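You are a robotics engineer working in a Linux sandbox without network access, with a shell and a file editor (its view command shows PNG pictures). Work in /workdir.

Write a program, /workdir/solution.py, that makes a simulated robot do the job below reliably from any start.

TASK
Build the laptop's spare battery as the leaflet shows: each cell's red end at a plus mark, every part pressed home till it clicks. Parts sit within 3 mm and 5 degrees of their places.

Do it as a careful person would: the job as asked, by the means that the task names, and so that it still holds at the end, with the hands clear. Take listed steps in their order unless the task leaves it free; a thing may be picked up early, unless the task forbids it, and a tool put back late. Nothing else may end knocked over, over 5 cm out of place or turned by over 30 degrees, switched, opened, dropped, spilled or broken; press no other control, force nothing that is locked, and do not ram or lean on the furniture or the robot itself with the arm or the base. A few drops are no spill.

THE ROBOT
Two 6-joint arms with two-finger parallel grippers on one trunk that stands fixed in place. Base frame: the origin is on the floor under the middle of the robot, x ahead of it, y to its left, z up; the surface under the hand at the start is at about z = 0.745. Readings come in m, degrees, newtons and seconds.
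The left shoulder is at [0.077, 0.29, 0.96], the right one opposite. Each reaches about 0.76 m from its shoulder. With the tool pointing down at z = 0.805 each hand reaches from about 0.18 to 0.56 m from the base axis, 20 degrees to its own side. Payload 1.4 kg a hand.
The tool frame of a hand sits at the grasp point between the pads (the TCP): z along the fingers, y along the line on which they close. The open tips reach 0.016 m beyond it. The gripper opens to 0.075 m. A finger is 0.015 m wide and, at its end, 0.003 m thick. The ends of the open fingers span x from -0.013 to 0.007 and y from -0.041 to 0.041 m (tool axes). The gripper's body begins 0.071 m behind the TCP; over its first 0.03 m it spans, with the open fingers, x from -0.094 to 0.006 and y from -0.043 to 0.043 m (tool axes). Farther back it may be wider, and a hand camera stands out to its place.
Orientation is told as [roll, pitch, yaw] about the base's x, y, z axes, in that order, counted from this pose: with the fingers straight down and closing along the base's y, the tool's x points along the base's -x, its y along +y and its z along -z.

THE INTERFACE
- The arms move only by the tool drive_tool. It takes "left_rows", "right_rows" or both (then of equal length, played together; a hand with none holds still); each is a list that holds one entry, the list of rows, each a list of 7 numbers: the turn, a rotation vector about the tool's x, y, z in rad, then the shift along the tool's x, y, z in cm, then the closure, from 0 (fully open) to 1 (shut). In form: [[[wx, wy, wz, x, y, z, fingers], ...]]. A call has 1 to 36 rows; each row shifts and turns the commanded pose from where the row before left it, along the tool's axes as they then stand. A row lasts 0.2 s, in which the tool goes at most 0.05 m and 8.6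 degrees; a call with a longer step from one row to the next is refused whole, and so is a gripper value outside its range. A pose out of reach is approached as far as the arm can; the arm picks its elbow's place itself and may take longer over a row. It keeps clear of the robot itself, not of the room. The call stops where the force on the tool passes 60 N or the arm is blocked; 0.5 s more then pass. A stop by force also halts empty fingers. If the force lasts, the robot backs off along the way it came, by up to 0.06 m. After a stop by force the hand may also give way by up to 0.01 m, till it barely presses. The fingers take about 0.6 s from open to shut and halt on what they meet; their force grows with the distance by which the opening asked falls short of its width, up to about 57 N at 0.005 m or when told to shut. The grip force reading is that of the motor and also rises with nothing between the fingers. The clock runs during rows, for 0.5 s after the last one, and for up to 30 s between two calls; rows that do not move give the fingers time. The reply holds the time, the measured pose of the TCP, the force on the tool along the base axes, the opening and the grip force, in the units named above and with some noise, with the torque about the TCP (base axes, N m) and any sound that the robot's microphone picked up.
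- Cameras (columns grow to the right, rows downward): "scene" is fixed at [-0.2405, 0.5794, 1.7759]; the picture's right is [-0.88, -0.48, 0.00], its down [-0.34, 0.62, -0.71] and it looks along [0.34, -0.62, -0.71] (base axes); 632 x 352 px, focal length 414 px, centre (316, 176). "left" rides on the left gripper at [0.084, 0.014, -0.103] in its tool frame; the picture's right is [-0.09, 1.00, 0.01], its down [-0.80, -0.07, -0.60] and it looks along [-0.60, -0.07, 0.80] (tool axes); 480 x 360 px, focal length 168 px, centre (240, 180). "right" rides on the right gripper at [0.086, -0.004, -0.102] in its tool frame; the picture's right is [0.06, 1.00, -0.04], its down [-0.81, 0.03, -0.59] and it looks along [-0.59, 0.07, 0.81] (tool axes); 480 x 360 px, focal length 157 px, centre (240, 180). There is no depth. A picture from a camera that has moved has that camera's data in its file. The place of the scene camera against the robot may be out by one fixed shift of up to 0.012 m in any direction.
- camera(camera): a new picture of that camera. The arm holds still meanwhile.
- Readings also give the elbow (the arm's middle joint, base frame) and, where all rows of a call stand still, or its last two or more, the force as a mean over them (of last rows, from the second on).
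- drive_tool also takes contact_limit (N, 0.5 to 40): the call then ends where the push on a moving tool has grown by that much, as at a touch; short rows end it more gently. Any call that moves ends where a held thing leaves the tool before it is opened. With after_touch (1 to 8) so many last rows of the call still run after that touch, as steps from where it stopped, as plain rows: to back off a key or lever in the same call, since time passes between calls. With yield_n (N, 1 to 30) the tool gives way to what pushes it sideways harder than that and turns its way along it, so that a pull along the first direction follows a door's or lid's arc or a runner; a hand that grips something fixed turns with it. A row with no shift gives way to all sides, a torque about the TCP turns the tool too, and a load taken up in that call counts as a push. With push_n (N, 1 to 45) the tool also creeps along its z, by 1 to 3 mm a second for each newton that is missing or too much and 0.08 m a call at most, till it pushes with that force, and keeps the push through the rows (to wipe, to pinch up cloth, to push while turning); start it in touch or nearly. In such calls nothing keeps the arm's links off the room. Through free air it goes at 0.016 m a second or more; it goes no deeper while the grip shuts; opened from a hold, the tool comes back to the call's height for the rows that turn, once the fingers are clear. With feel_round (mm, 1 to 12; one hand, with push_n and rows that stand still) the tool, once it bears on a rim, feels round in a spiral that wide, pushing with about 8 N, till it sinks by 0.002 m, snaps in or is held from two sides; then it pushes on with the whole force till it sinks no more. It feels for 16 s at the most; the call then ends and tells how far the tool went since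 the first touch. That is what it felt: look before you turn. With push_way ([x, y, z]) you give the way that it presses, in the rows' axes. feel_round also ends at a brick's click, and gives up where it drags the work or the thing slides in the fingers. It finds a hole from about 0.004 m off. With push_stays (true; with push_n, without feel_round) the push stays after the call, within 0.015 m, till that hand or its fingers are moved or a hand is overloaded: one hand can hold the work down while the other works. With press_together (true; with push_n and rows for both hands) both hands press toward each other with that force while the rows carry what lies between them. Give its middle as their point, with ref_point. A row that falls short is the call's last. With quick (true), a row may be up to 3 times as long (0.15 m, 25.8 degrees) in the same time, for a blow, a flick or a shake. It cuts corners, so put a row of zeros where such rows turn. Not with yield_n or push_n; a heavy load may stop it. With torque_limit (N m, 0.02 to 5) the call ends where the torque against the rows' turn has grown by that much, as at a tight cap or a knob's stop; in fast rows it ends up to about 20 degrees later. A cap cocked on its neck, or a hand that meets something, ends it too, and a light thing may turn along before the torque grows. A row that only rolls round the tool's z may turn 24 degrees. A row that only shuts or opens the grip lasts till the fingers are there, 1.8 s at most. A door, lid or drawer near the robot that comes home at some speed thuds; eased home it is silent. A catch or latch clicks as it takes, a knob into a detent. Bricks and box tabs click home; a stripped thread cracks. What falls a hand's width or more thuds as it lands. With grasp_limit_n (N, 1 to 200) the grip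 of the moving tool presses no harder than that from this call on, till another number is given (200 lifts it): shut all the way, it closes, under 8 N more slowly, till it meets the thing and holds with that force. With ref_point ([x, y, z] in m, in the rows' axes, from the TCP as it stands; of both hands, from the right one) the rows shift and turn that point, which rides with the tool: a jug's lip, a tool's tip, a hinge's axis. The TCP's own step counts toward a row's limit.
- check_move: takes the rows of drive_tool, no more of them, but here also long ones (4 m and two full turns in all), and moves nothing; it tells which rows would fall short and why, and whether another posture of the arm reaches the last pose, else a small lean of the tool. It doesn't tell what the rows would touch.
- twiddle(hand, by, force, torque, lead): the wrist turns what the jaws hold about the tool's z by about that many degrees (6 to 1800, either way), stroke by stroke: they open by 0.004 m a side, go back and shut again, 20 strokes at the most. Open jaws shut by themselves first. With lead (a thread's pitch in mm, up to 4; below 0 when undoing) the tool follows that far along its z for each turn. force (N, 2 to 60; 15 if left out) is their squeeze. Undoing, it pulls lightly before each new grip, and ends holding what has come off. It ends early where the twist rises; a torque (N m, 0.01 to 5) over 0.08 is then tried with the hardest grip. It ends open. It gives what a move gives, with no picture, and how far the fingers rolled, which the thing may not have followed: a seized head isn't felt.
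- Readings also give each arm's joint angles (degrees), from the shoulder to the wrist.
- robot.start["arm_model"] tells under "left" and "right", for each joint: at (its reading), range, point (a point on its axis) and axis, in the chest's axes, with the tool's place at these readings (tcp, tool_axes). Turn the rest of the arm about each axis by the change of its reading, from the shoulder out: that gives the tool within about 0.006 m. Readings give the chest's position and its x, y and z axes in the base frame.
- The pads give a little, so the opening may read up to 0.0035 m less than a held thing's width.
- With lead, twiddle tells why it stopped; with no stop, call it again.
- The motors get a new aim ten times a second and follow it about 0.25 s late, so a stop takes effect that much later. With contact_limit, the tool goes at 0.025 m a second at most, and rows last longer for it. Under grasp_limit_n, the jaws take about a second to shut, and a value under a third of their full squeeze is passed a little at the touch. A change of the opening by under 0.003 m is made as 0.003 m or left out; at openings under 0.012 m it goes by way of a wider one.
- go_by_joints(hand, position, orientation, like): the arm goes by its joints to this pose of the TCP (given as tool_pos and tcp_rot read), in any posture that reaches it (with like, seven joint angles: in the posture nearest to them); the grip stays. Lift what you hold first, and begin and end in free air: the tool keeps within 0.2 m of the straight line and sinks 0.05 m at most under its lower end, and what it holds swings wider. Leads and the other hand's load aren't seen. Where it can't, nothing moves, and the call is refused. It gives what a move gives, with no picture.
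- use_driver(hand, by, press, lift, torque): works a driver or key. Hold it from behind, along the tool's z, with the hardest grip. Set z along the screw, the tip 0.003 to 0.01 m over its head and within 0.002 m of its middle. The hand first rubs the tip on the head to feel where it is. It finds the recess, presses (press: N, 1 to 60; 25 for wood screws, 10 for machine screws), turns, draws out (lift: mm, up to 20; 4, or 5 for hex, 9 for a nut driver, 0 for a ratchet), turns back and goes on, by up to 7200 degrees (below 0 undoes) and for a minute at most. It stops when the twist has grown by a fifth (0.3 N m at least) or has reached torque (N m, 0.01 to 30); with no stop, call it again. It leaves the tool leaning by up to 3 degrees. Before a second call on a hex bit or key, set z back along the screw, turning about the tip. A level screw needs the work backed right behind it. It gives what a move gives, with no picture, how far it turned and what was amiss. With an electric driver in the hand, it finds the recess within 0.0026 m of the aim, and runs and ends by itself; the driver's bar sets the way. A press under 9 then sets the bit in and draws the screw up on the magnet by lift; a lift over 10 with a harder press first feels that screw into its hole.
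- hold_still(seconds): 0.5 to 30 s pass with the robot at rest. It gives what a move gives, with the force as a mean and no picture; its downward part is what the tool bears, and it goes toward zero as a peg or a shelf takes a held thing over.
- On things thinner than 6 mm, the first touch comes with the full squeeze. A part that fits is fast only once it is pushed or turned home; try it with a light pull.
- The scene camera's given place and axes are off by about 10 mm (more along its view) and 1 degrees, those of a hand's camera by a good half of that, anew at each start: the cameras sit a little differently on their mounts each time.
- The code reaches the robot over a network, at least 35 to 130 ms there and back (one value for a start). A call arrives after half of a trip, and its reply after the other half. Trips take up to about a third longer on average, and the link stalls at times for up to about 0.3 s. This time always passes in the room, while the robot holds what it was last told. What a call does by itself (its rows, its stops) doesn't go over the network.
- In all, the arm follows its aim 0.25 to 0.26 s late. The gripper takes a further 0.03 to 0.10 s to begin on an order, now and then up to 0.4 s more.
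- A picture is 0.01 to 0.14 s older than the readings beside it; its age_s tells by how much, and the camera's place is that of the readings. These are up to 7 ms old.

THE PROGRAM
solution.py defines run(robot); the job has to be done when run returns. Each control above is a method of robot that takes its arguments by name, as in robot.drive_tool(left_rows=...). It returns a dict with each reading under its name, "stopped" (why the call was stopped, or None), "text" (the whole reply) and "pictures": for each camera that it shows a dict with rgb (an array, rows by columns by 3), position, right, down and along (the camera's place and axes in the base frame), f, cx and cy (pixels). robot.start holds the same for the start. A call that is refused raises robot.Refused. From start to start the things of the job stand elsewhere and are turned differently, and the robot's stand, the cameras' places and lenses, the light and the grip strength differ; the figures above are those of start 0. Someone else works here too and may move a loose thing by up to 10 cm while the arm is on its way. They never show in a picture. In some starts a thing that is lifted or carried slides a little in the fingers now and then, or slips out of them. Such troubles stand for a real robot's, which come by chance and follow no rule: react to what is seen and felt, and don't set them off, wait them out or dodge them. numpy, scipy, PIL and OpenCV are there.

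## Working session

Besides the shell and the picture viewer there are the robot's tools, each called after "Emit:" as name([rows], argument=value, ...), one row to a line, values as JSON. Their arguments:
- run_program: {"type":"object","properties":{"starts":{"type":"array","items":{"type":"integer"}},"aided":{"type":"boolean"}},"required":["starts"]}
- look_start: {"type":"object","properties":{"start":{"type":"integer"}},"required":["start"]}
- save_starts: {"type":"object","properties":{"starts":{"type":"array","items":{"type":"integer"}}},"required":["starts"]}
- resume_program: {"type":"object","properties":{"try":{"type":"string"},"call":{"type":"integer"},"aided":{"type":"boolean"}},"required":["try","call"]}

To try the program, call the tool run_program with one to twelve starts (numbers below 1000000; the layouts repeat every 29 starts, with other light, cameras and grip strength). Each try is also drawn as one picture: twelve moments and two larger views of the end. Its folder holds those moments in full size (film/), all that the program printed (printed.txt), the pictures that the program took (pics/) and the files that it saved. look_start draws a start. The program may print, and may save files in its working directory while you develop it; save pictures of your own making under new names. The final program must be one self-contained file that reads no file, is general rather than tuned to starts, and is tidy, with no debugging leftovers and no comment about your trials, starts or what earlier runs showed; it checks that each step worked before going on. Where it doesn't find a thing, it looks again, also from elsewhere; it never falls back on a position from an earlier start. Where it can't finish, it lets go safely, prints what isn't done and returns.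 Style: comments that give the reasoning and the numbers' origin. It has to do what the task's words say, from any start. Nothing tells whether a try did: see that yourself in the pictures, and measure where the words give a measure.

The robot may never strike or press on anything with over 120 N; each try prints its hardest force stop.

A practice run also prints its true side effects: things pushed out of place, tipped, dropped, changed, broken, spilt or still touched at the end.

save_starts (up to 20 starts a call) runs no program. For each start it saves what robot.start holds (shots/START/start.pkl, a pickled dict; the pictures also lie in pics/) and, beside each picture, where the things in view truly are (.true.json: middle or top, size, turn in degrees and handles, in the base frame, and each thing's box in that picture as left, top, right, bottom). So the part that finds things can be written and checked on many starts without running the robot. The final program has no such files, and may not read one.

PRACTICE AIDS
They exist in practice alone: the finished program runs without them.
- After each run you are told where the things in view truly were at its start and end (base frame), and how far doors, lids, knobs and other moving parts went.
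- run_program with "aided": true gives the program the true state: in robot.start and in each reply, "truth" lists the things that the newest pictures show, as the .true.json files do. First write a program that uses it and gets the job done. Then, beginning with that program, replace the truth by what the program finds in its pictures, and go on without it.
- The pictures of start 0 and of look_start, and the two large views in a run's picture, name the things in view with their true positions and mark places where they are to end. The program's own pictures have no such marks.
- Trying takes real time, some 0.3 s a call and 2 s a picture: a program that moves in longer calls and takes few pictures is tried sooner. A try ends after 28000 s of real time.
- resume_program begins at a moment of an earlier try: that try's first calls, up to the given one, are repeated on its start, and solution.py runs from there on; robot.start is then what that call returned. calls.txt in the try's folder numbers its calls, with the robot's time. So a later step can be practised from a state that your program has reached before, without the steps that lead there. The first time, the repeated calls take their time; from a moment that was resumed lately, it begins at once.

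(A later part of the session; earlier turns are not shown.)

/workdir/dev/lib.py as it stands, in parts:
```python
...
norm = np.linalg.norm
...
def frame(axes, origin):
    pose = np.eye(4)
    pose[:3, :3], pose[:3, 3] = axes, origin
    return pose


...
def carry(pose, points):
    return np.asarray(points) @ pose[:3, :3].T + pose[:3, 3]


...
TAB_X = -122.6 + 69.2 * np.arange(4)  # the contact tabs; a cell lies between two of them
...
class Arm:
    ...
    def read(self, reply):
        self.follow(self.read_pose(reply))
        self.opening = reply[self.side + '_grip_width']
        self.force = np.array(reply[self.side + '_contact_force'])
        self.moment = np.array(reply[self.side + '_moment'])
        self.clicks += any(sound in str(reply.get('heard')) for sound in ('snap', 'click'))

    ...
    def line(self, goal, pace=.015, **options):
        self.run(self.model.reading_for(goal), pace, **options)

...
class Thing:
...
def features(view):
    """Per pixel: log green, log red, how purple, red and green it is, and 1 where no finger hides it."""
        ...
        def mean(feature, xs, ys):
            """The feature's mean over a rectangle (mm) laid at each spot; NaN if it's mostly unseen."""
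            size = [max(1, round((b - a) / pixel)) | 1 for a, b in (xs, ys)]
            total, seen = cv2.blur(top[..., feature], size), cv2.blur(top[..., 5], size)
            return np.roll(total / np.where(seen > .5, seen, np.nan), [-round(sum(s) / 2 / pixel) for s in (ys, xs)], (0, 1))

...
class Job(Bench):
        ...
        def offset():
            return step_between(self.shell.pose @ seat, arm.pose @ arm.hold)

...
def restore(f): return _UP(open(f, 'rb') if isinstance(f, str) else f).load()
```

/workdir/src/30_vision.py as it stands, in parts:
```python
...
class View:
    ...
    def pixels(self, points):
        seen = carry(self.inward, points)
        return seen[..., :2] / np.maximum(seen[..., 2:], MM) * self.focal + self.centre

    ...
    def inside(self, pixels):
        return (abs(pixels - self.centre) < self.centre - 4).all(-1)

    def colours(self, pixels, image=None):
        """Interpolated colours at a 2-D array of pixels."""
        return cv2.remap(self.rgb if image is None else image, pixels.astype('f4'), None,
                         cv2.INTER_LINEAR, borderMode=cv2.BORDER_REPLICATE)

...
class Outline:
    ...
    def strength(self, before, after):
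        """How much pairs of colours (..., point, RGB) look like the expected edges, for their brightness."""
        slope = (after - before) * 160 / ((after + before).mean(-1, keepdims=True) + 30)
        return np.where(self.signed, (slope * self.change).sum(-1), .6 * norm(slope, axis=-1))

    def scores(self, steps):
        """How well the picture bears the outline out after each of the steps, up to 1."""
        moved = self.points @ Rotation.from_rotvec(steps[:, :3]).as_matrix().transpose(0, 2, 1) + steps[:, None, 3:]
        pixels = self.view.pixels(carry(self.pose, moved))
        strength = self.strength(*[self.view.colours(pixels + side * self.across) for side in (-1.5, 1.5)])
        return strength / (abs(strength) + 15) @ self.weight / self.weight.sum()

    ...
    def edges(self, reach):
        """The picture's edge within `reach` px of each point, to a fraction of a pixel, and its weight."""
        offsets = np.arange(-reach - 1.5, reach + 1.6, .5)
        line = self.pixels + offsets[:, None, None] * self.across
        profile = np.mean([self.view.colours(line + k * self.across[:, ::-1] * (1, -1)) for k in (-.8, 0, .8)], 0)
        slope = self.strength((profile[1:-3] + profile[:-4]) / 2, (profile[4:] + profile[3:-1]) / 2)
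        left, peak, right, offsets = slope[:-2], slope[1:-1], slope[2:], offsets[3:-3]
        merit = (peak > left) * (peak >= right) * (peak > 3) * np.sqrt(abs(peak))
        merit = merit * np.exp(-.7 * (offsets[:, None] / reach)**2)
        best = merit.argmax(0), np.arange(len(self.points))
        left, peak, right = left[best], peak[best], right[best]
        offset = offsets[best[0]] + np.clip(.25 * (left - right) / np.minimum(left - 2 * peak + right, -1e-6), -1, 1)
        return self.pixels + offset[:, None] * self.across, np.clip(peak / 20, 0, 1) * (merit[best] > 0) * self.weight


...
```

```bash
cd /workdir && cat src/60_find.py && cat dev/aid.py dev/build.sh dev/resume.sh dev/l.sh dev/ev.py dev/ev2.py dev/show.py
```

```text
# ---------------------------------------------------------------- finding things

SOLIDS = {'shell': shell_solids, 'cell': cell_solids, 'guard board': guard_solids,
          'connector': connector_solids, 'lid': lid_solids}


# The marks that tell which way round each kind lies, and the material that they are on.
MARKS = {'shell': (RED, BLACK), 'cell': (RED, PURPLE), 'guard board': (GOLD, GREEN),
         'connector': (SLOT, CREAM), 'lid': (WHITE, BLACK)}
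# The directions in each part that can point up when it lies at rest; on its side, the guard
# board leans on the edge of its can.
UPS = {'cell': [Z], 'lid': [Z], 'connector': [Z, X, -X, Y, -Y, -Z],
       'guard board': [Z, .974 * X - .225 * Z, -.974 * X - .225 * Z, -Z]}


class Thing:
    """A part of the kit, with its believed pose and the doubt about that."""

    def __init__(self, kind, shape, pose, cov=None):
        self.kind, self.shape, self.pose = kind, shape, pose
        self.cov = doubt(pose, (1, 1, 3), 3) if cov is None else cov

    def resting(self, up, place, yaw):
        """Its pose when it lies on a level surface at the place, with that direction up."""
        side = X if abs(up[1]) > .5 else Y
        pose = turn(yaw * Z) @ frame([np.cross(side, up), side, up], 0)
        return shift(place - Z * carry(pose, self.shape.points)[:, 2].min()) @ pose


def features(view):
    """Per pixel: log green, log red, how purple, red and green it is, and 1 where no finger hides it."""
    logs = np.log(view.rgb + 8)
    red, green, blue = (logs - .5 * np.median(logs[::4, ::4], (0, 1))).transpose(2, 0, 1)  # halves the colour cast
    hues = [np.minimum(red, blue) - green - .08, red - np.maximum(green, blue) - .4, green - np.maximum(red, blue)]
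    free = np.ones(view.rgb.shape[:2], 'f4')
    for _, corners, _ in view.fingers.solids:
        cv2.fillConvexPoly(free, cv2.convexHull(view.pixels(carry(view.tool, corners)).astype('i4')), 0)
    free[int(view.pixels(carry(view.tool, -.04 * Z))[1]):] = 0
    free = cv2.erode(free, np.ones((7, 7)))
    return np.dstack([green, red, *np.clip(np.array(hues) * [[[5]], [[3]], [[1.5]]], 0, 1), free]).astype('f4') * free[..., None]


LIGHT, WARM, PURPLISH, REDDISH, GREENISH = range(5)


def shell_likeness(mean):
    body = mean(LIGHT, (-120, 120), (-22, 22))
    sides = np.minimum(mean(LIGHT, (-120, 120), (30, 46)), mean(LIGHT, (-120, 120), (-46, -30)))
    ends = np.fmin(mean(LIGHT, (132, 150), (-22, 22)), mean(LIGHT, (-150, -132), (-22, 22)))
    return .7 * sides + .3 * ends - body + sum(mean(hue, (-120, 120), (-22, 22)) for hue in (REDDISH, PURPLISH))


def lid_likeness(mean):
    label, plain = mean(WARM, (-84, 24), (-16, 16)), mean(WARM, (32, 96), (-24, 24))
    rims = np.fmax(mean(WARM, (-84, 24), (20, 26)), mean(WARM, (-84, 24), (-26, -20)))
    sides = np.fmin(mean(LIGHT, (32, 120), (38, 50)), mean(LIGHT, (32, 120), (-50, -38)))
    dark = np.fmax(np.maximum(plain, rims), mean(WARM, (-122, -92), (-24, 24)))
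    return label - dark + .5 * (sides - mean(LIGHT, (32, 96), (-24, 24)))


def cell_likeness(mean):
    body = np.minimum(mean(PURPLISH, (-30, -5), (-7, 7)), mean(PURPLISH, (-5, 20), (-7, 7)))
    beside = mean(PURPLISH, (-30, 20), (12, 16)) + mean(PURPLISH, (-30, 20), (-16, -12))
    return body * (.4 + .6 * mean(REDDISH, (24, 32), (-6, 6))) - .15 * beside


def spot_likeness(feature, half, away):
    def likeness(mean):
        near = -half, half
        around = [mean(feature, *box) for far in (about(away, 4), about(-away, 4)) for box in ((near, far), (far, near))]
        return mean(feature, near, near) - np.fmax.reduce(around)
    return likeness


# For each kind: its likeness in a top view, the least that counts, mm to a pixel, the headings
# tried, and the height over the board (mm) at which its look is sharpest.
LOOKS = {'shell': (shell_likeness, .15, 4, range(0, 180, 4), 9),
         'lid': (lid_likeness, .3, 3, range(0, 360, 5), 18),
         'cell': (cell_likeness, .4, 2.5, range(0, 360, 10), 10),
         'guard board': (spot_likeness(GREENISH, 3, 19), .1, 2, (0,), 2),
         'connector': (spot_likeness(WARM, 7, 24), .1, 2, (0,), 10)}


def sweep(view, kind, board, scale):
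    """Likely places of a kind of thing in a top view of the picture, the best first, as level poses."""
    likeness, least, pixel, headings, height = LOOKS[kind]
    image, found = features(view), []
    line = np.arange(-.36, .36, pixel * MM * scale, dtype='f4')
    grid = np.dstack([*np.meshgrid(line, line), np.zeros((len(line),) * 2, 'f4')])
    ahead = view.camera[:3, 3] + .15 * view.camera[:3, 2]
    for angle in headings:
        plane = shift([*ahead[:2], board + height * MM * scale]) @ turn(angle * DEG * Z)
        pixels = view.pixels(carry(plane, grid))
        top = np.dstack([view.colours(pixels, half) for half in np.split(image, 2, 2)]) * view.inside(pixels)[..., None]

        def mean(feature, xs, ys):
            """The feature's mean over a rectangle (mm) laid at each spot; NaN if it's mostly unseen."""
            size = [max(1, round((b - a) / pixel)) | 1 for a, b in (xs, ys)]
            total, seen = cv2.blur(top[..., feature], size), cv2.blur(top[..., 5], size)
            return np.roll(total / np.where(seen > .5, seen, np.nan), [-round(sum(s) / 2 / pixel) for s in (ys, xs)], (0, 1))

        score = np.nan_to_num(likeness(mean))
        for spot in np.argwhere((score > least) & (score == cv2.dilate(score, np.ones((7, 7))))):
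            found.append((score[tuple(spot)], plane @ shift(grid[tuple(spot)])))
    places = []
    for _, pose in sorted(found, key=lambda item: -item[0])[:400]:
        if all(apart(pose, other) > (.05 if kind in ('shell', 'lid') else .016) for other in places):
            places.append(pose)
    return places




# ======== aided helpers
import pickle
NAMES = {'battery cell': 'cell', 'guard board': 'guard board', 'battery connector': 'connector', 'battery lid': 'lid', 'battery shell': 'shell'}
U = np.repeat([DEG, MM], 3)
ROBOT = None
def note(*a):
    print(*[np.array2string(x.round(1) + 0., separator=' ') if isinstance(x, np.ndarray) else round(float(x), 2) if isinstance(x, (float, np.floating)) else x for x in a])
def true_of(kind, near):
    T = [t for t in ROBOT.last.get('truth', []) if NAMES.get(t['name']) == kind]
    return min(T, key=lambda t: norm(np.array(t['centre']) - near[:3, 3])) if T else None
def tell(job, thing, local):
    sh = ROBOT and true_of('shell', job.shell.pose)
    if not sh: return ''
    W = shift(np.array(sh['centre']) - Z * 8.75 * job.unit) @ turn(sh['yaw'] * DEG * Z) @ local
    t = true_of(thing.kind, W)
    if not t: return ''
    return 'TRUE %s yaw %d tilt %d sh %d %d' % ((carry(inverse(W), t['centre']) / MM).round(1), t['yaw'] - sh['yaw'], t['tilt'], sh['centre'][2] * 1000, sh['tilt'])
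class _P(pickle.Pickler):
    def persistent_id(s, o):
        if o is ROBOT and o is not None: return 'ROBOT'
        return o.__name__ if isinstance(o, type) and globals().get(o.__name__) is o else None
class _UP(pickle.Unpickler):
    def persistent_load(s, n): return globals()[n]
def checkpoint(job):
    s = job.calibration.sightings
    if job.seated: job.calibration.sightings = []
    _P(open('state%d.pkl' % ROBOT.n, 'wb')).dump(job)
    job.calibration.sightings = s
    return 'call %d t %d' % (ROBOT.n, ROBOT.last.get('time', 0))
def restore(f): return _UP(open(f, 'rb') if isinstance(f, str) else f).load()
#!/bin/bash
# usage: build.sh [extra files...]  -> lib.py and solution.py (dev build)
cd /workdir
cat src/*.py dev/aid.py > dev/lib.py
cat src/*.py dev/aid.py "$@" dev/wrap.py > solution.py
python3 -m py_compile solution.py
#!/bin/bash
# resume.sh RUN CALL [x.py]: dev build that continues from a checkpoint (x.py defines go(job))
cd /workdir
dev/build.sh
python3 - $1 $2 > /tmp/res.py <<'P'
import sys,base64,zlib,io
from dev.lib import *
from dev.lib import _P
j=restore(f'runs/{sys.argv[1]}/state{sys.argv[2]}.pkl');j.calibration.sightings=[];b=io.BytesIO();_P(b).dump(j)
print(f'''
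def go(job): job.build()
def experiment(robot):
    import base64, zlib, io
    job = restore(io.BytesIO(zlib.decompress(base64.b64decode({base64.b64encode(zlib.compress(b.getvalue()))}))))
    for a in job.arms:
        a.robot = robot; a.read(robot.start)
        if norm((a.reading - a.command)[:3, 3]) > .015: a.command = a.reading; a.parked = False; a.closure = 1 - a.opening / OPEN
    for t in job.things: t.shape = job.shape_of(t.kind)
    go(job)
''')
P
dev/build.sh /tmp/res.py $3
#!/bin/bash
# l.sh [run] [extra filter]
cd /workdir; r=${1:-$(ls runs | tail -1)}
grep -v "census\|sight${2:+\\|$2}" runs/$r/log.txt | sed 's/  */ /g; s/\[ /[/g; s/ \]/]/g; s/\. / /g; s/\.\]/]/g' | cut -c1-220
"""end-to-end error of held part vs shell, from perturbed shell priors"""
from dev.show import *
import dev.show as S
def cases(run):
    L=load(run);job,V=views(L);F={};cache={}
    st=sorted(int(f.split('state')[1][:-4]) for f in glob.glob(f'runs/{run}/state*.pkl'))
    for e in L:
        if e[0]=='fit' and kind_of(e[1]['size']): F.setdefault(e[1]['n'],{}).setdefault(kind_of(e[1]['size']),[]).append(e[1])
    for n,f in F.items():
        k=[k for k in f if k!='shell']
        if 'shell' not in f or len(k)!=1 or n<st[0]: continue
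        k=k[0];v=V[n];d=f[k][0]
        if norm((inverse(v.tool)@d['guess'])[:3,3])>.025: continue
        s0=max(s for s in st if s<=n)
        if s0 not in cache: j=restore(f'runs/{run}/state{s0}.pkl');cache[s0]=j,j.shape_of('shell'),j.shape_of(k)
        j,sh,ps=cache[s0];ds=f['shell'][0]
        held=min((p for s,p in ds['others']),key=lambda p:norm((p-d['pose'])[:3,3]))
        T=[t for t in v.truth if NAMES.get(t['name'])==k];ts=[t for t in v.truth if t['name']=='battery shell']
        if not T or not ts or ts[0]['tilt']>0: continue
        t=min(T,key=lambda t:norm(t['centre']-held[:3,3]));ts=ts[0]
        rel=carry(inverse(shift(np.array(ts['centre'])-Z*8.4*j.unit)@turn(ts['yaw']*DEG*Z)),t['centre'])
        P=ds['pose'].copy();P[:3,:3]=turn(heading(P[:3,0])*Z)[:3,:3];P[:3,3]=held[:3,3]-P[:3,:3]@rel
        yield n,k,v,j,sh,ps,held,P,rel
if __name__=='__main__':
  for run in sys.argv[1:]:
    R={};rg=np.random.default_rng(0)
    for n,k,v,j,sh,ps,held,P,rel in cases(run):
        hf=Fit(v,ps,held,doubt(held,(.5,2,.5),(1,.5,1),v.tool),[(sh,P)])
        for i in range(3):
            cov=doubt(P,.5,2);g=stepped(P,np.linalg.cholesky(cov)@rg.normal(size=6));o=[(ps,hf.pose)]
            f=Fit(v,sh,g,cov,o,seek(v,sh,g,cov,o)[1]);e=(carry(inverse(f.pose),hf.pose[:3,3])-rel)/MM
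            e=turn(-heading(P[:3,:3].T@np.cross(v.tool[:3,1],-Z))*Z)[:3,:3]@e
            R.setdefault((k,v.arm.side),[]).append([*e,f.share*10,hf.share*10])
    for k,r in R.items():
        r=np.array(r);print(run,k,len(r),'median',np.median(r,0).round(1),'sd',r.std(0)[:3].round(1),'out',(norm(r[:,:2],axis=1)>2.5).sum())
from dev.ev import *
def draw(v,items,k,box):
    x0,y0,x1,y1=box
    im=cv2.resize((np.clip(v.rgb/255,0,1)**.7*255).astype('u1')[y0:y1,x0:x1],None,fx=k,fy=k,interpolation=cv2.INTER_CUBIC)
    for j,(sh,pose) in enumerate(items):
        o=Outline(v,sh,pose,items[:j]+items[j+1:]);e,w=o.edges(1.5);ok=(w>0)&(norm(e-o.pixels,axis=1)<.8)
        for (x,y),g in zip((o.pixels-(x0,y0)+.5)*k-.5,ok): cv2.circle(im,(int(round(x)),int(round(y))),1,[(0,255,255),(255,255,0)][j%2] if g else (255,0,0),-1)
    cv2.putText(im,str(v.n),(3,16),0,.6,(255,255,255),2);return im
if __name__=='__main__':
    os.system('rm -f v/a.png');ims=[]
    for a in sys.argv[1:]:
        run,ns=a.split(':')
        for n,k,v,j,sh,ps,held,P,rel in cases(run):
            if str(n) not in ns.split(','): continue
            hf=Fit(v,ps,held,doubt(held,(.5,2,.5),(1,.5,1),v.tool),[(sh,P)]);o=[(ps,hf.pose)];cov=doubt(P,.5,2)
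            f=Fit(v,sh,P,cov,o,seek(v,sh,P,cov,o)[1]);print(n,(carry(inverse(f.pose),hf.pose[:3,3])-rel)/MM,step_between(P,f.pose)/U,step_between(held,hf.pose)/U)
            c=int(v.pixels(v.tool[:3,3])[0]);ims.append(draw(v,[(sh,f.pose),*o],5,(c-45,105,c+45,235)))
    mont(ims,'v/a.png',4,1,rot=False)
"""python3 -m dev.show RUN  n1,n2..|all [zoom] [crop]  -> v/a.png overlays of the last fits on each picture"""
import os;os.environ['OPENBLAS_NUM_THREADS']='1'
import sys,pickle,glob,types
from dev.lib import *
from dev.mont import mont
np.set_printoptions(suppress=True,linewidth=200,precision=2)
def load(run):
    global RUN;RUN=run
    return pickle.load(open(sorted(glob.glob(f'runs/{run}/log.pkl'))[-1],'rb'))
_K={k:(lambda s:s.high-s.low)(Shape(f())) for k,f in SOLIDS.items()}
def kind_of(size):
    k=min(_K,key=lambda k:norm(_K[k]-size));return k if norm(_K[k]-size)<.004 else 'shell' if size[0]>.2 else None
def calls(L): return [e for e in L if e[0] not in('view','fit')]
class Fake:
    def __init__(s,start): s.start=start
def views(L,job=None):
    job=job or (Job(Fake(L[0][2])) if len(L[0][2].get('pictures',()))==3 else restore(glob.glob(f'runs/{RUN}/state*.pkl')[0]));C=calls(L);out={}
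    for e in L:
        if e[0]=='view':
            d=e[1];arm=job.arms[d['side']=='right'];arm.joints,arm.play,arm.opening=d['joints'],d['play'],d['opening'];arm.model.errors=d['errors'].copy()
            v=View(arm,C[d['n']][2]['pictures'][d['side']]);v.n=d['n'];v.truth=C[d['n']][2].get('truth');out[v.n]=v
    return job,out
def shape_at(kd,n,scale):
    S=[k for k in sorted(int(f.split('state')[1][:-4]) for f in glob.glob(f'runs/{RUN}/state*.pkl')) if k<=n]
    return restore(f'runs/{RUN}/state{S[-1]}.pkl').shape_of(kd) if S and kd=='shell' else Shape(SOLIDS[kd](),scale)
def overlay(v,items,k=2,box=None):
    x0,y0,x1,y1=box or (0,0,480,270)
    im=cv2.resize(np.clip(v.rgb,0,255).astype('u1')[y0:y1,x0:x1],None,fx=k,fy=k,interpolation=cv2.INTER_CUBIC)
    for j,(sh,pose) in enumerate(items):
        o=Outline(v,sh,pose,items[:j]+items[j+1:])
        for x,y in (o.pixels-(x0,y0)+.5)*k-.5: cv2.circle(im,(int(round(x)),int(round(y))),0 if k<5 else 1,[(0,255,255),(255,255,0),(0,255,0)][j%3],-1)
    cv2.putText(im,str(getattr(v,'n','')),(3,16),0,.6,(255,255,255),2)
    return im
if __name__=='__main__':
    os.system('rm -f v/a.png');L=load(sys.argv[1]);job,V=views(L);k=float(sys.argv[3]) if len(sys.argv)>3 else 1
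    ns=list(V) if sys.argv[2]=='all' else [n for n in V if any(int(a.split('-')[0])<=n<=int(a.split('-')[-1]) for a in sys.argv[2].split(','))]
    ims=[]
    for n in ns:
        v=V[n];it={}
        for e in L:
            if e[0]=='fit' and e[1]['n']==n and kind_of(e[1]['size']) and not os.environ.get('RAW'):
                d=e[1];kd=kind_of(d['size']);p=v.camera@inverse(d['camera'])@d['pose']
                if kd not in it or d['share']>=it[kd][2]-.03: it[kd]=(shape_at(kd,n,d['scale']),p,d['share'])
        box=tuple(map(int,sys.argv[4].split(','))) if len(sys.argv)>4 else None
        ims.append(overlay(v,[a[:2] for a in it.values()],k,box))
    mont(ims,'v/a.png',max(1,min(len(ims),1950//ims[0].shape[1])),1,rot=False)
```

```bash
cd /workdir && diff /tmp/30_old.py src/30_vision.py; ls runs; ls runs/024_start1 | head -20
```

```text
75c75
<         # An edge is of use if nothing hides it and no other edge runs within 1.5 px of it.
---
>         # An edge is of use if nothing hides it and no edge as strong runs within 1.5 px of it.
78,79c78,83
<         alike = np.where(material[1:] == GROUND, 1, (normal[1:] * normal[:-1]).sum(2)) * (material[1:] == material[:-1])
<         keep = (alike[0] > .5) & (alike[1] < .9) & (alike[2] > .5) & (owner[1:3] == 0).any(0)
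---
>         before, after = material[1], material[2]
>         step = (np.diff(view.rays(probes) * depth[..., None], axis=0) * normal[1:]).sum(2)
>         folded = (normal[1:] * normal[:-1]).sum(2) < .7
>         rank = np.where(material[1:] != material[:-1], 1 + (np.maximum(material[1:], material[:-1]) >= GREEN),
>                         (folded | (abs(step) > MM)) & np.isin(material[1:], (BLACK, CAN, CREAM)))
>         keep = (rank[1] > np.maximum(rank[0], rank[2])) & (owner[1:3] == 0).any(0)
80a85
>         keep &= (np.minimum(before, after) != BLACK) | (np.maximum(before, after) != FINGER)
82,83c87
<         # At a fold of the shell the upward face is the brighter; a fold of can or connector may go either way.
<         before, after = material[1], material[2]
---
>         # A pocket's floor is darker than its rim; a fold may go either way, as the light falls.
85,89c89,90
<         rise = normal[2, :, 2] - normal[1, :, 2]
<         shaded = (before == after) & np.isin(before, (BLACK, TAB)) & (abs(rise) > .5)
<         change[shaded] = KEYS[WHITE] * np.sign(rise[shaded, None])
<         keep &= (before != after) | shaded | np.isin(before, (CAN, CREAM))
<         keep &= (np.minimum(before, after) != BLACK) | (np.maximum(before, after) != FINGER)
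---
>         rim = (before == after) & ~folded[1]
>         change[rim] = KEYS[WHITE] * np.sign(step[1, rim, None])
95,96c96,98
<     def strength(self, slope):
<         """How much colour slopes (..., point, RGB) look like the expected edges."""
---
>     def strength(self, before, after):
>         """How much pairs of colours (..., point, RGB) look like the expected edges, for their brightness."""
>         slope = (after - before) * 160 / ((after + before).mean(-1, keepdims=True) + 30)
103,104c105
<         sides = [self.view.colours(pixels + side * self.across) for side in (1.5, -1.5)]
<         strength = self.strength(sides[0] - sides[1])
---
>         strength = self.strength(*[self.view.colours(pixels + side * self.across) for side in (-1.5, 1.5)])
117c118
<         slope = self.strength((profile[4:] + profile[3:-1] - profile[1:-3] - profile[:-4]) / 2)
---
>         slope = self.strength((profile[1:-3] + profile[:-4]) / 2, (profile[4:] + profile[3:-1]) / 2)
002_start0
003_start0
004_start0
004_start3
004_start6
004_start7
005_start7
006_start0
006_start3
007_start0
008_start0
008_start6
009_start6
010_start6
011_start0
012_start0
013_start0
014_start0
014_start3
014_start8
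015_start0
016_start1
017_start1
018_start1
018_start4
018_start5
018_start7
019_start7
020_start1
021_start1
022_start1
023_start1
024_start1
calls.txt
film
film.png
log.pkl
log.txt
pics
printed.txt
solution.py
state0.pkl
```

```bash
cd /workdir && python3 -m dev.ev2 022_start1:22,84,190,276,422 023_start1:84,87,155
```

```text
22 [-0.99  0.66 -0.22] [ 0.   -0.52 -0.01  0.82 -0.65  1.38] [-0.    0.84 -0.04 -0.47  0.03  0.41]
84 [ 4.28 -0.57  1.01] [ 0.02 -0.28 -0.01 -3.32  0.24 -0.64] [-0.01 -1.07 -0.13  0.81 -0.34  0.27]
190 [ 2.42 -0.03  1.59] [ 0.09 -0.11  0.05 -1.97  0.04 -1.08] [ 0.02  0.85  0.02  0.32 -0.03  0.63]
276 [-1.97 -0.43  2.25] [ 0.08 -0.14  0.16  1.92  0.75 -2.18] [-0.    0.29 -0.05 -0.09  0.05 -0.15]
84 [-0.24 -0.35  0.58] [-0.07 -0.14  0.08  0.31  0.35 -0.81] [ 0.04 -0.85 -0.02 -0.05  0.18  0.  ]
87 [-0.17 -0.73  0.15] [-0.06 -0.1   0.03  0.09  0.71 -0.33] [-0.01 -0.68 -0.01 -0.13  0.07 -0.02]
155 [-1.34  0.88 -0.05] [-0.04 -0.28 -0.14  1.28 -0.67 -0.49] [ 0.   -0.95 -0.   -0.2   0.01 -0.12]
```

View /workdir/v/a.png

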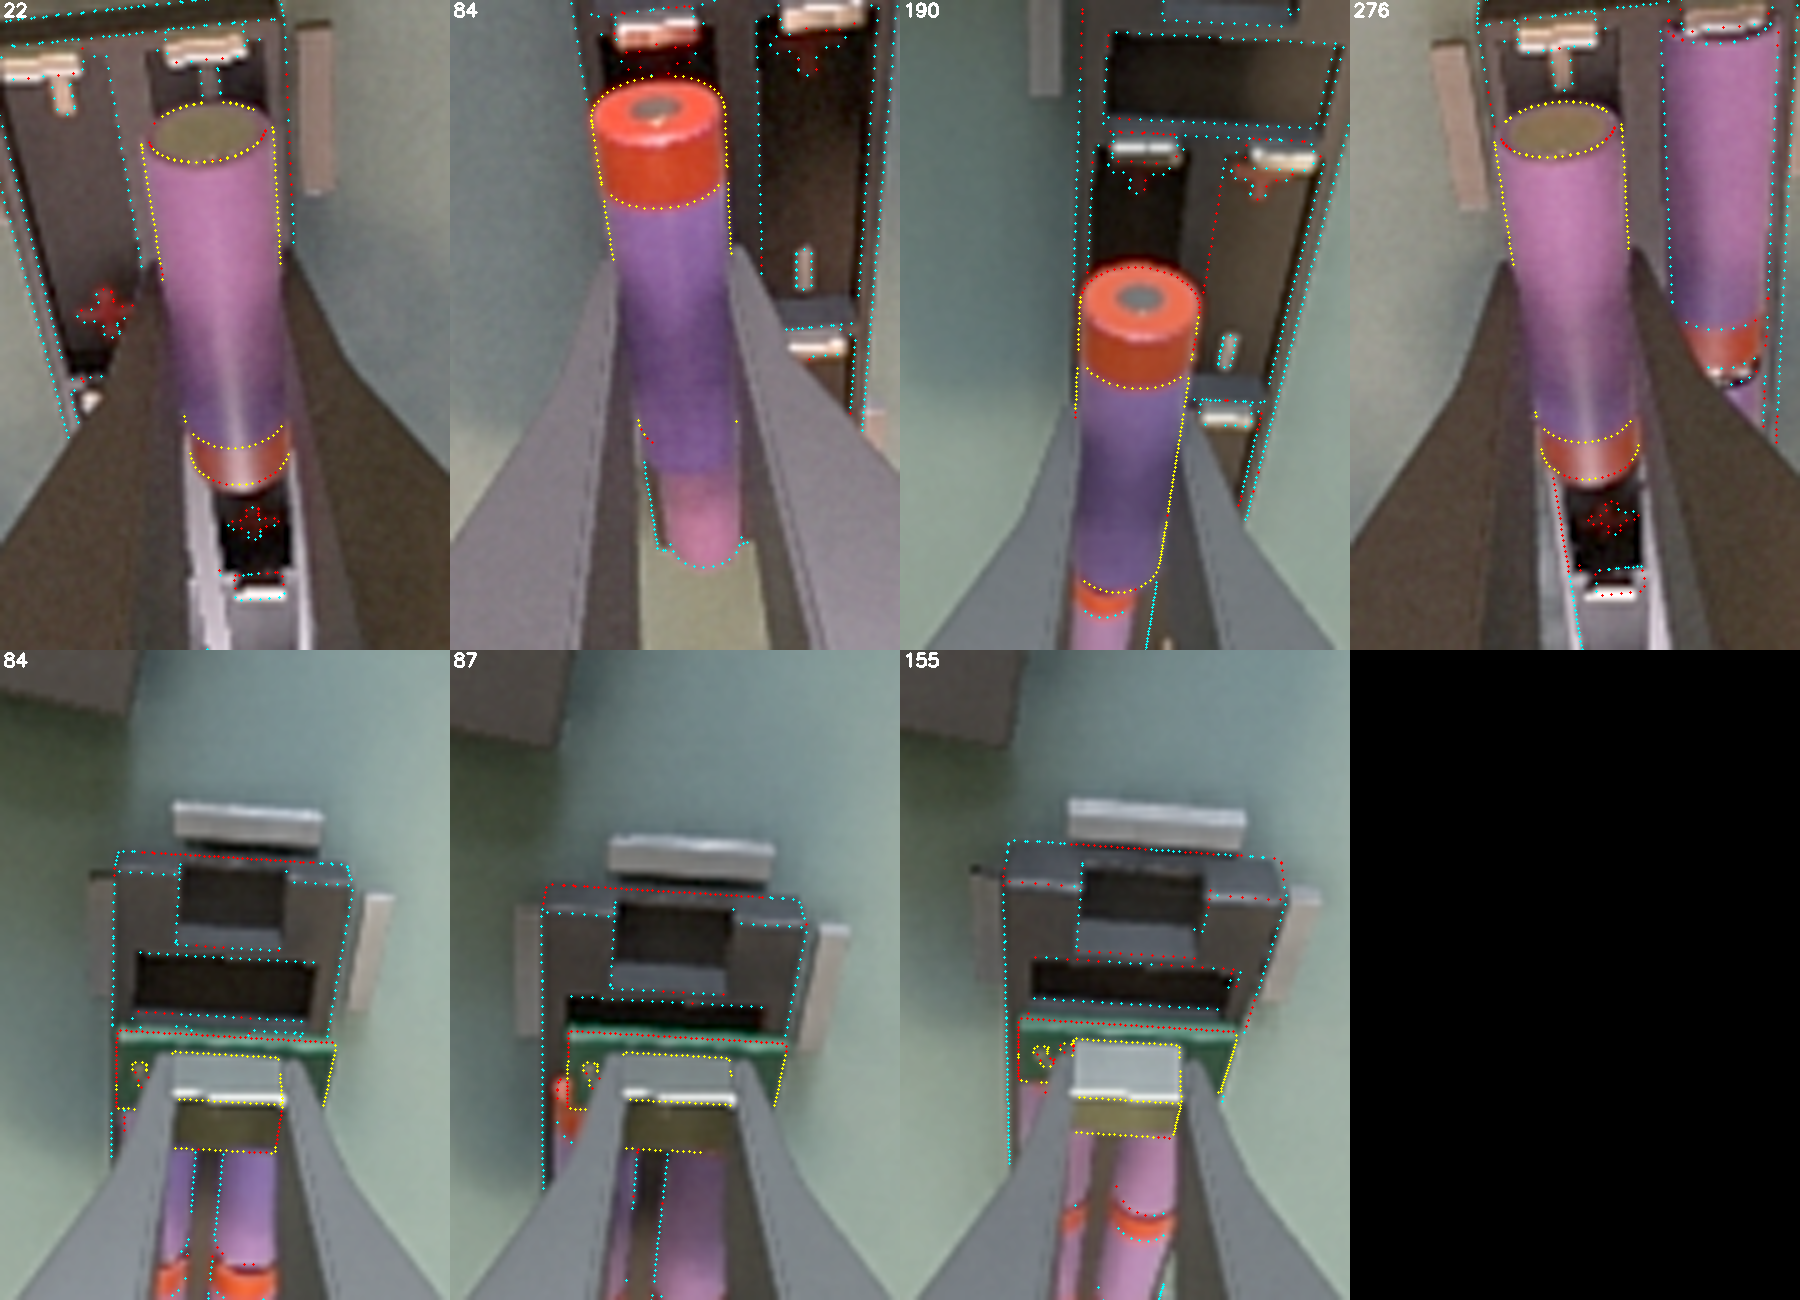

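```bash
cd /workdir && cat dev/ed.py && python3 - <<'E'
import re
p='src/30_vision.py';s=open(p).read()
old=s[s.index('    def strength(self, before, after):'):s.index('    def scores(self, steps):')]
new='''    def contrast(self, before, after):
        """How much pairs of colours (..., point, RGB) differ as expected: in levels, and for their brightness."""
        levels = np.where(self.signed, ((after - before) * self.change).sum(-1), .6 * norm(after - before, axis=-1))
        return levels, levels * 160 / ((after + before).mean(-1) + 30)

'''
s=s.replace(old,new)
s=s.replace("strength = self.strength(*[self.view.colours(pixels + side * self.across) for side in (-1.5, 1.5)])","strength = self.contrast(*[self.view.colours(pixels + side * self.across) for side in (-1.5, 1.5)])[1]")
s=s.replace("slope = self.strength((profile[1:-3] + profile[:-4]) / 2, (profile[4:] + profile[3:-1]) / 2)","slope, strength = self.contrast((profile[1:-3] + profile[:-4]) / 2, (profile[4:] + profile[3:-1]) / 2)")
s=s.replace("left, peak, right, offsets = slope[:-2], slope[1:-1], slope[2:], offsets[3:-3]","left, peak, right, strength, offsets = slope[:-2], slope[1:-1], slope[2:], strength[1:-1], offsets[3:-3]")
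s=s.replace("merit = (peak > left) * (peak >= right) * (peak > 3) * np.sqrt(abs(peak))","merit = (peak > left) * (peak >= right) * (strength > 3) * np.sqrt(abs(strength))")
s=s.replace("        return self.pixels + offset[:, None] * self.across, np.clip(peak / 20, 0, 1) * (merit[best] > 0) * self.weight","        weight = np.clip(strength[best] / 20, 0, 1) * (merit[best] > 0) * self.weight\n        return self.pixels + offset[:, None] * self.across, weight")
open(p,'w').write(s)
E
dev/build.sh && python3 -m dev.ev 022_start1 023_start1 024_start1 && python3 -m dev.ev2 022_start1:22,84,190,276 023_start1:84,87,155
```

```text
def sub(f,*pairs):
    s=open(f).read()
    for a,b in zip(pairs[::2],pairs[1::2]):
        assert s.count(a)==1,(s.count(a),a)
        s=s.replace(a,b)
    open(f,'w').write(s)
def between(f,a,b,new):
    s=open(f).read();i=s.index(a);j=s.index(b,i+1) if b else len(s)
    open(f,'w').write(s[:i]+new+s[j:])
022_start1 ('cell', 'left') 36 median [1.4 0.2 0.3 8.5 8.7] sd [0.8 0.7 0.7] out 6
022_start1 ('cell', 'right') 6 median [2.1 0.3 1.2 7.8 9. ] sd [1.4 0.4 0.5] out 2
023_start1 ('cell', 'left') 6 median [-0.4  0.  -0.3  8.4  7.1] sd [0.4 0.4 0.2] out 0
023_start1 ('guard board', 'right') 12 median [-0.4  0.1  0.3  8.3  6.4] sd [1.2 0.7 0.7] out 1
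024_start1 ('guard board', 'right') 42 median [-0.4 -0.2  0.1  8.1  6.2] sd [2.6 1.1 1.1] out 10
22 [-0.78  0.68 -0.42] [ 0.   -0.22  0.04  0.71 -0.63  0.95] [ 0.    0.84  0.   -0.21  0.    0.22]
84 [ 3.18 -0.36  0.24] [-0.08 -0.32 -0.01 -3.18  0.2  -0.45] [-0.01 -0.09 -0.09 -0.19 -0.11 -0.31]
190 [2.02 0.   1.2 ] [ 0.02 -0.13  0.07 -1.83  0.01 -0.87] [ 0.01  0.87 -0.03  0.05  0.04  0.44]
276 [-1.63 -0.35  1.86] [ 0.1  -0.28  0.13  1.87  0.65 -1.71] [ 0.    0.51 -0.05  0.11  0.06 -0.27]
84 [-0.54 -0.55  0.16] [-0.09 -0.19  0.08  0.55  0.39 -0.54] [ 0.02  0.07 -0.01 -0.15  0.04 -0.06]
87 [-0.51 -0.88 -0.17] [-0.05 -0.12  0.04  0.41  0.73 -0.08] [-0.01  0.19  0.   -0.16 -0.05 -0.05]
155 [-1.05  0.66 -0.06] [-0.12 -0.31 -0.12  0.95 -0.58 -0.53] [-0.07 -0.37  0.01 -0.26 -0.04 -0.12]
```

View /workdir/v/a.png

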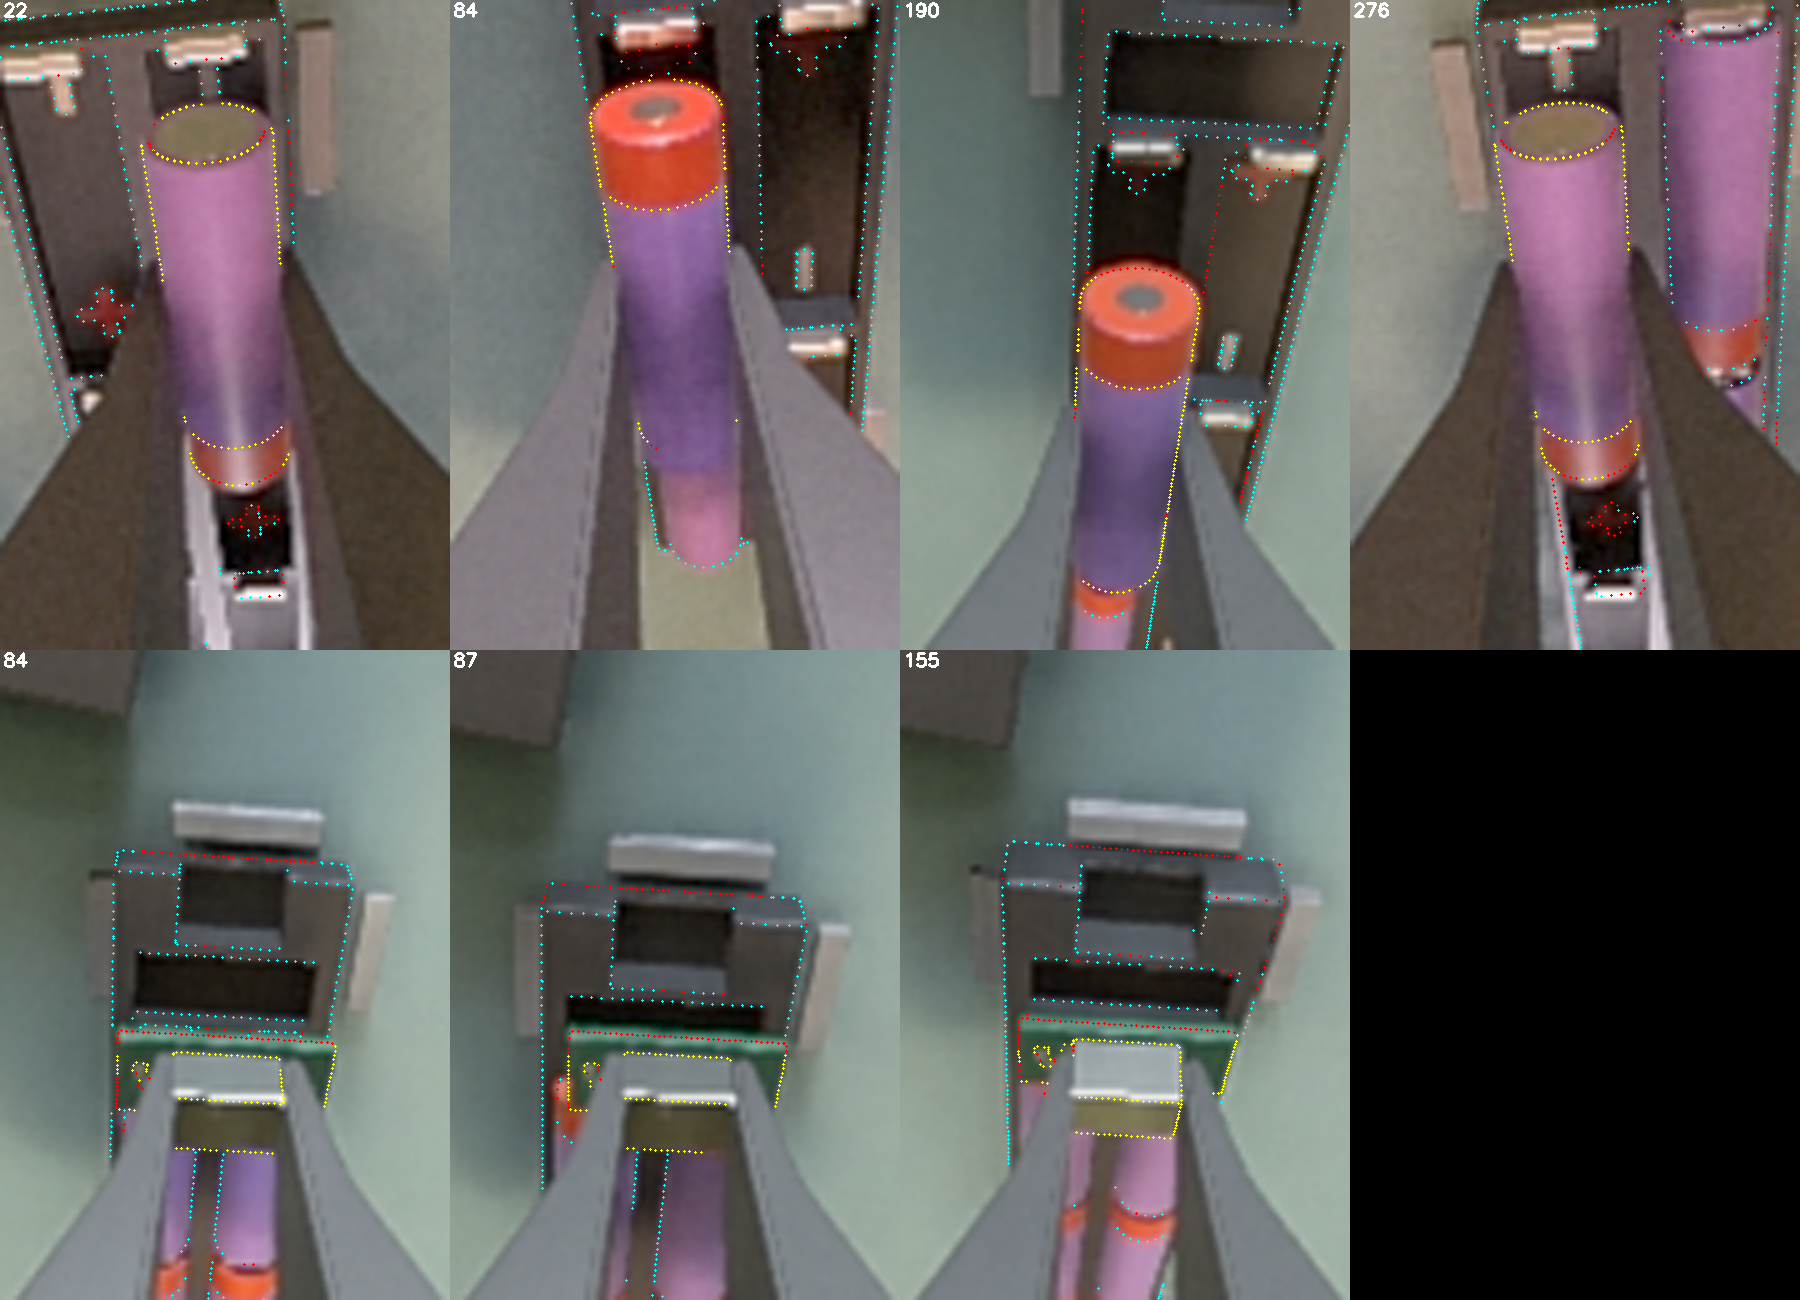

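```bash
cd /workdir && cat > dev/tb.py <<'E'
from dev.show import *
ims=[]
for run in sys.argv[1:]:
    f=sorted(glob.glob(f'runs/{run}/state*.pkl'),key=lambda f:int(f.split('state')[1][:-4]))[0]
    j=restore(f);S=[(v,t,l) for v,t,l,_ in j.calibration.sightings if t.kind=='shell']
    for z in (16,11):
        xs,ys=np.meshgrid(np.arange(-135,135,1/7),np.arange(30,-30,-1/7));P=np.dstack([xs,ys,xs*0+z])*j.unit;acc=[]
        for v,t,l in S:
            pose=v.camera@frame(l[:3,:3],l[:3,3]*j.calibration.scale)
            px=v.pixels(carry(pose,P));c=v.colours(px);free=v.colours(px,features(v)[...,5])*v.inside(px)
            c[free<.9]=np.nan;acc.append(c)
        im=np.nan_to_num(np.nanmean(acc,0));im=(np.clip(im/255,0,1)**.7*255).astype('u1')
        for x in TAB_X:
            for d in (-1.6,1.6): cv2.line(im,(int((x+d+135)*7),0),(int((x+d+135)*7),70),(0,255,255))
        ims.append(im)
cv2.imwrite('v/a.png',np.vstack(ims)[...,::-1])
E
python3 -m dev.tb 020_start1 018_start4 2>&1 | tail -3
```

```text
(no output)
```

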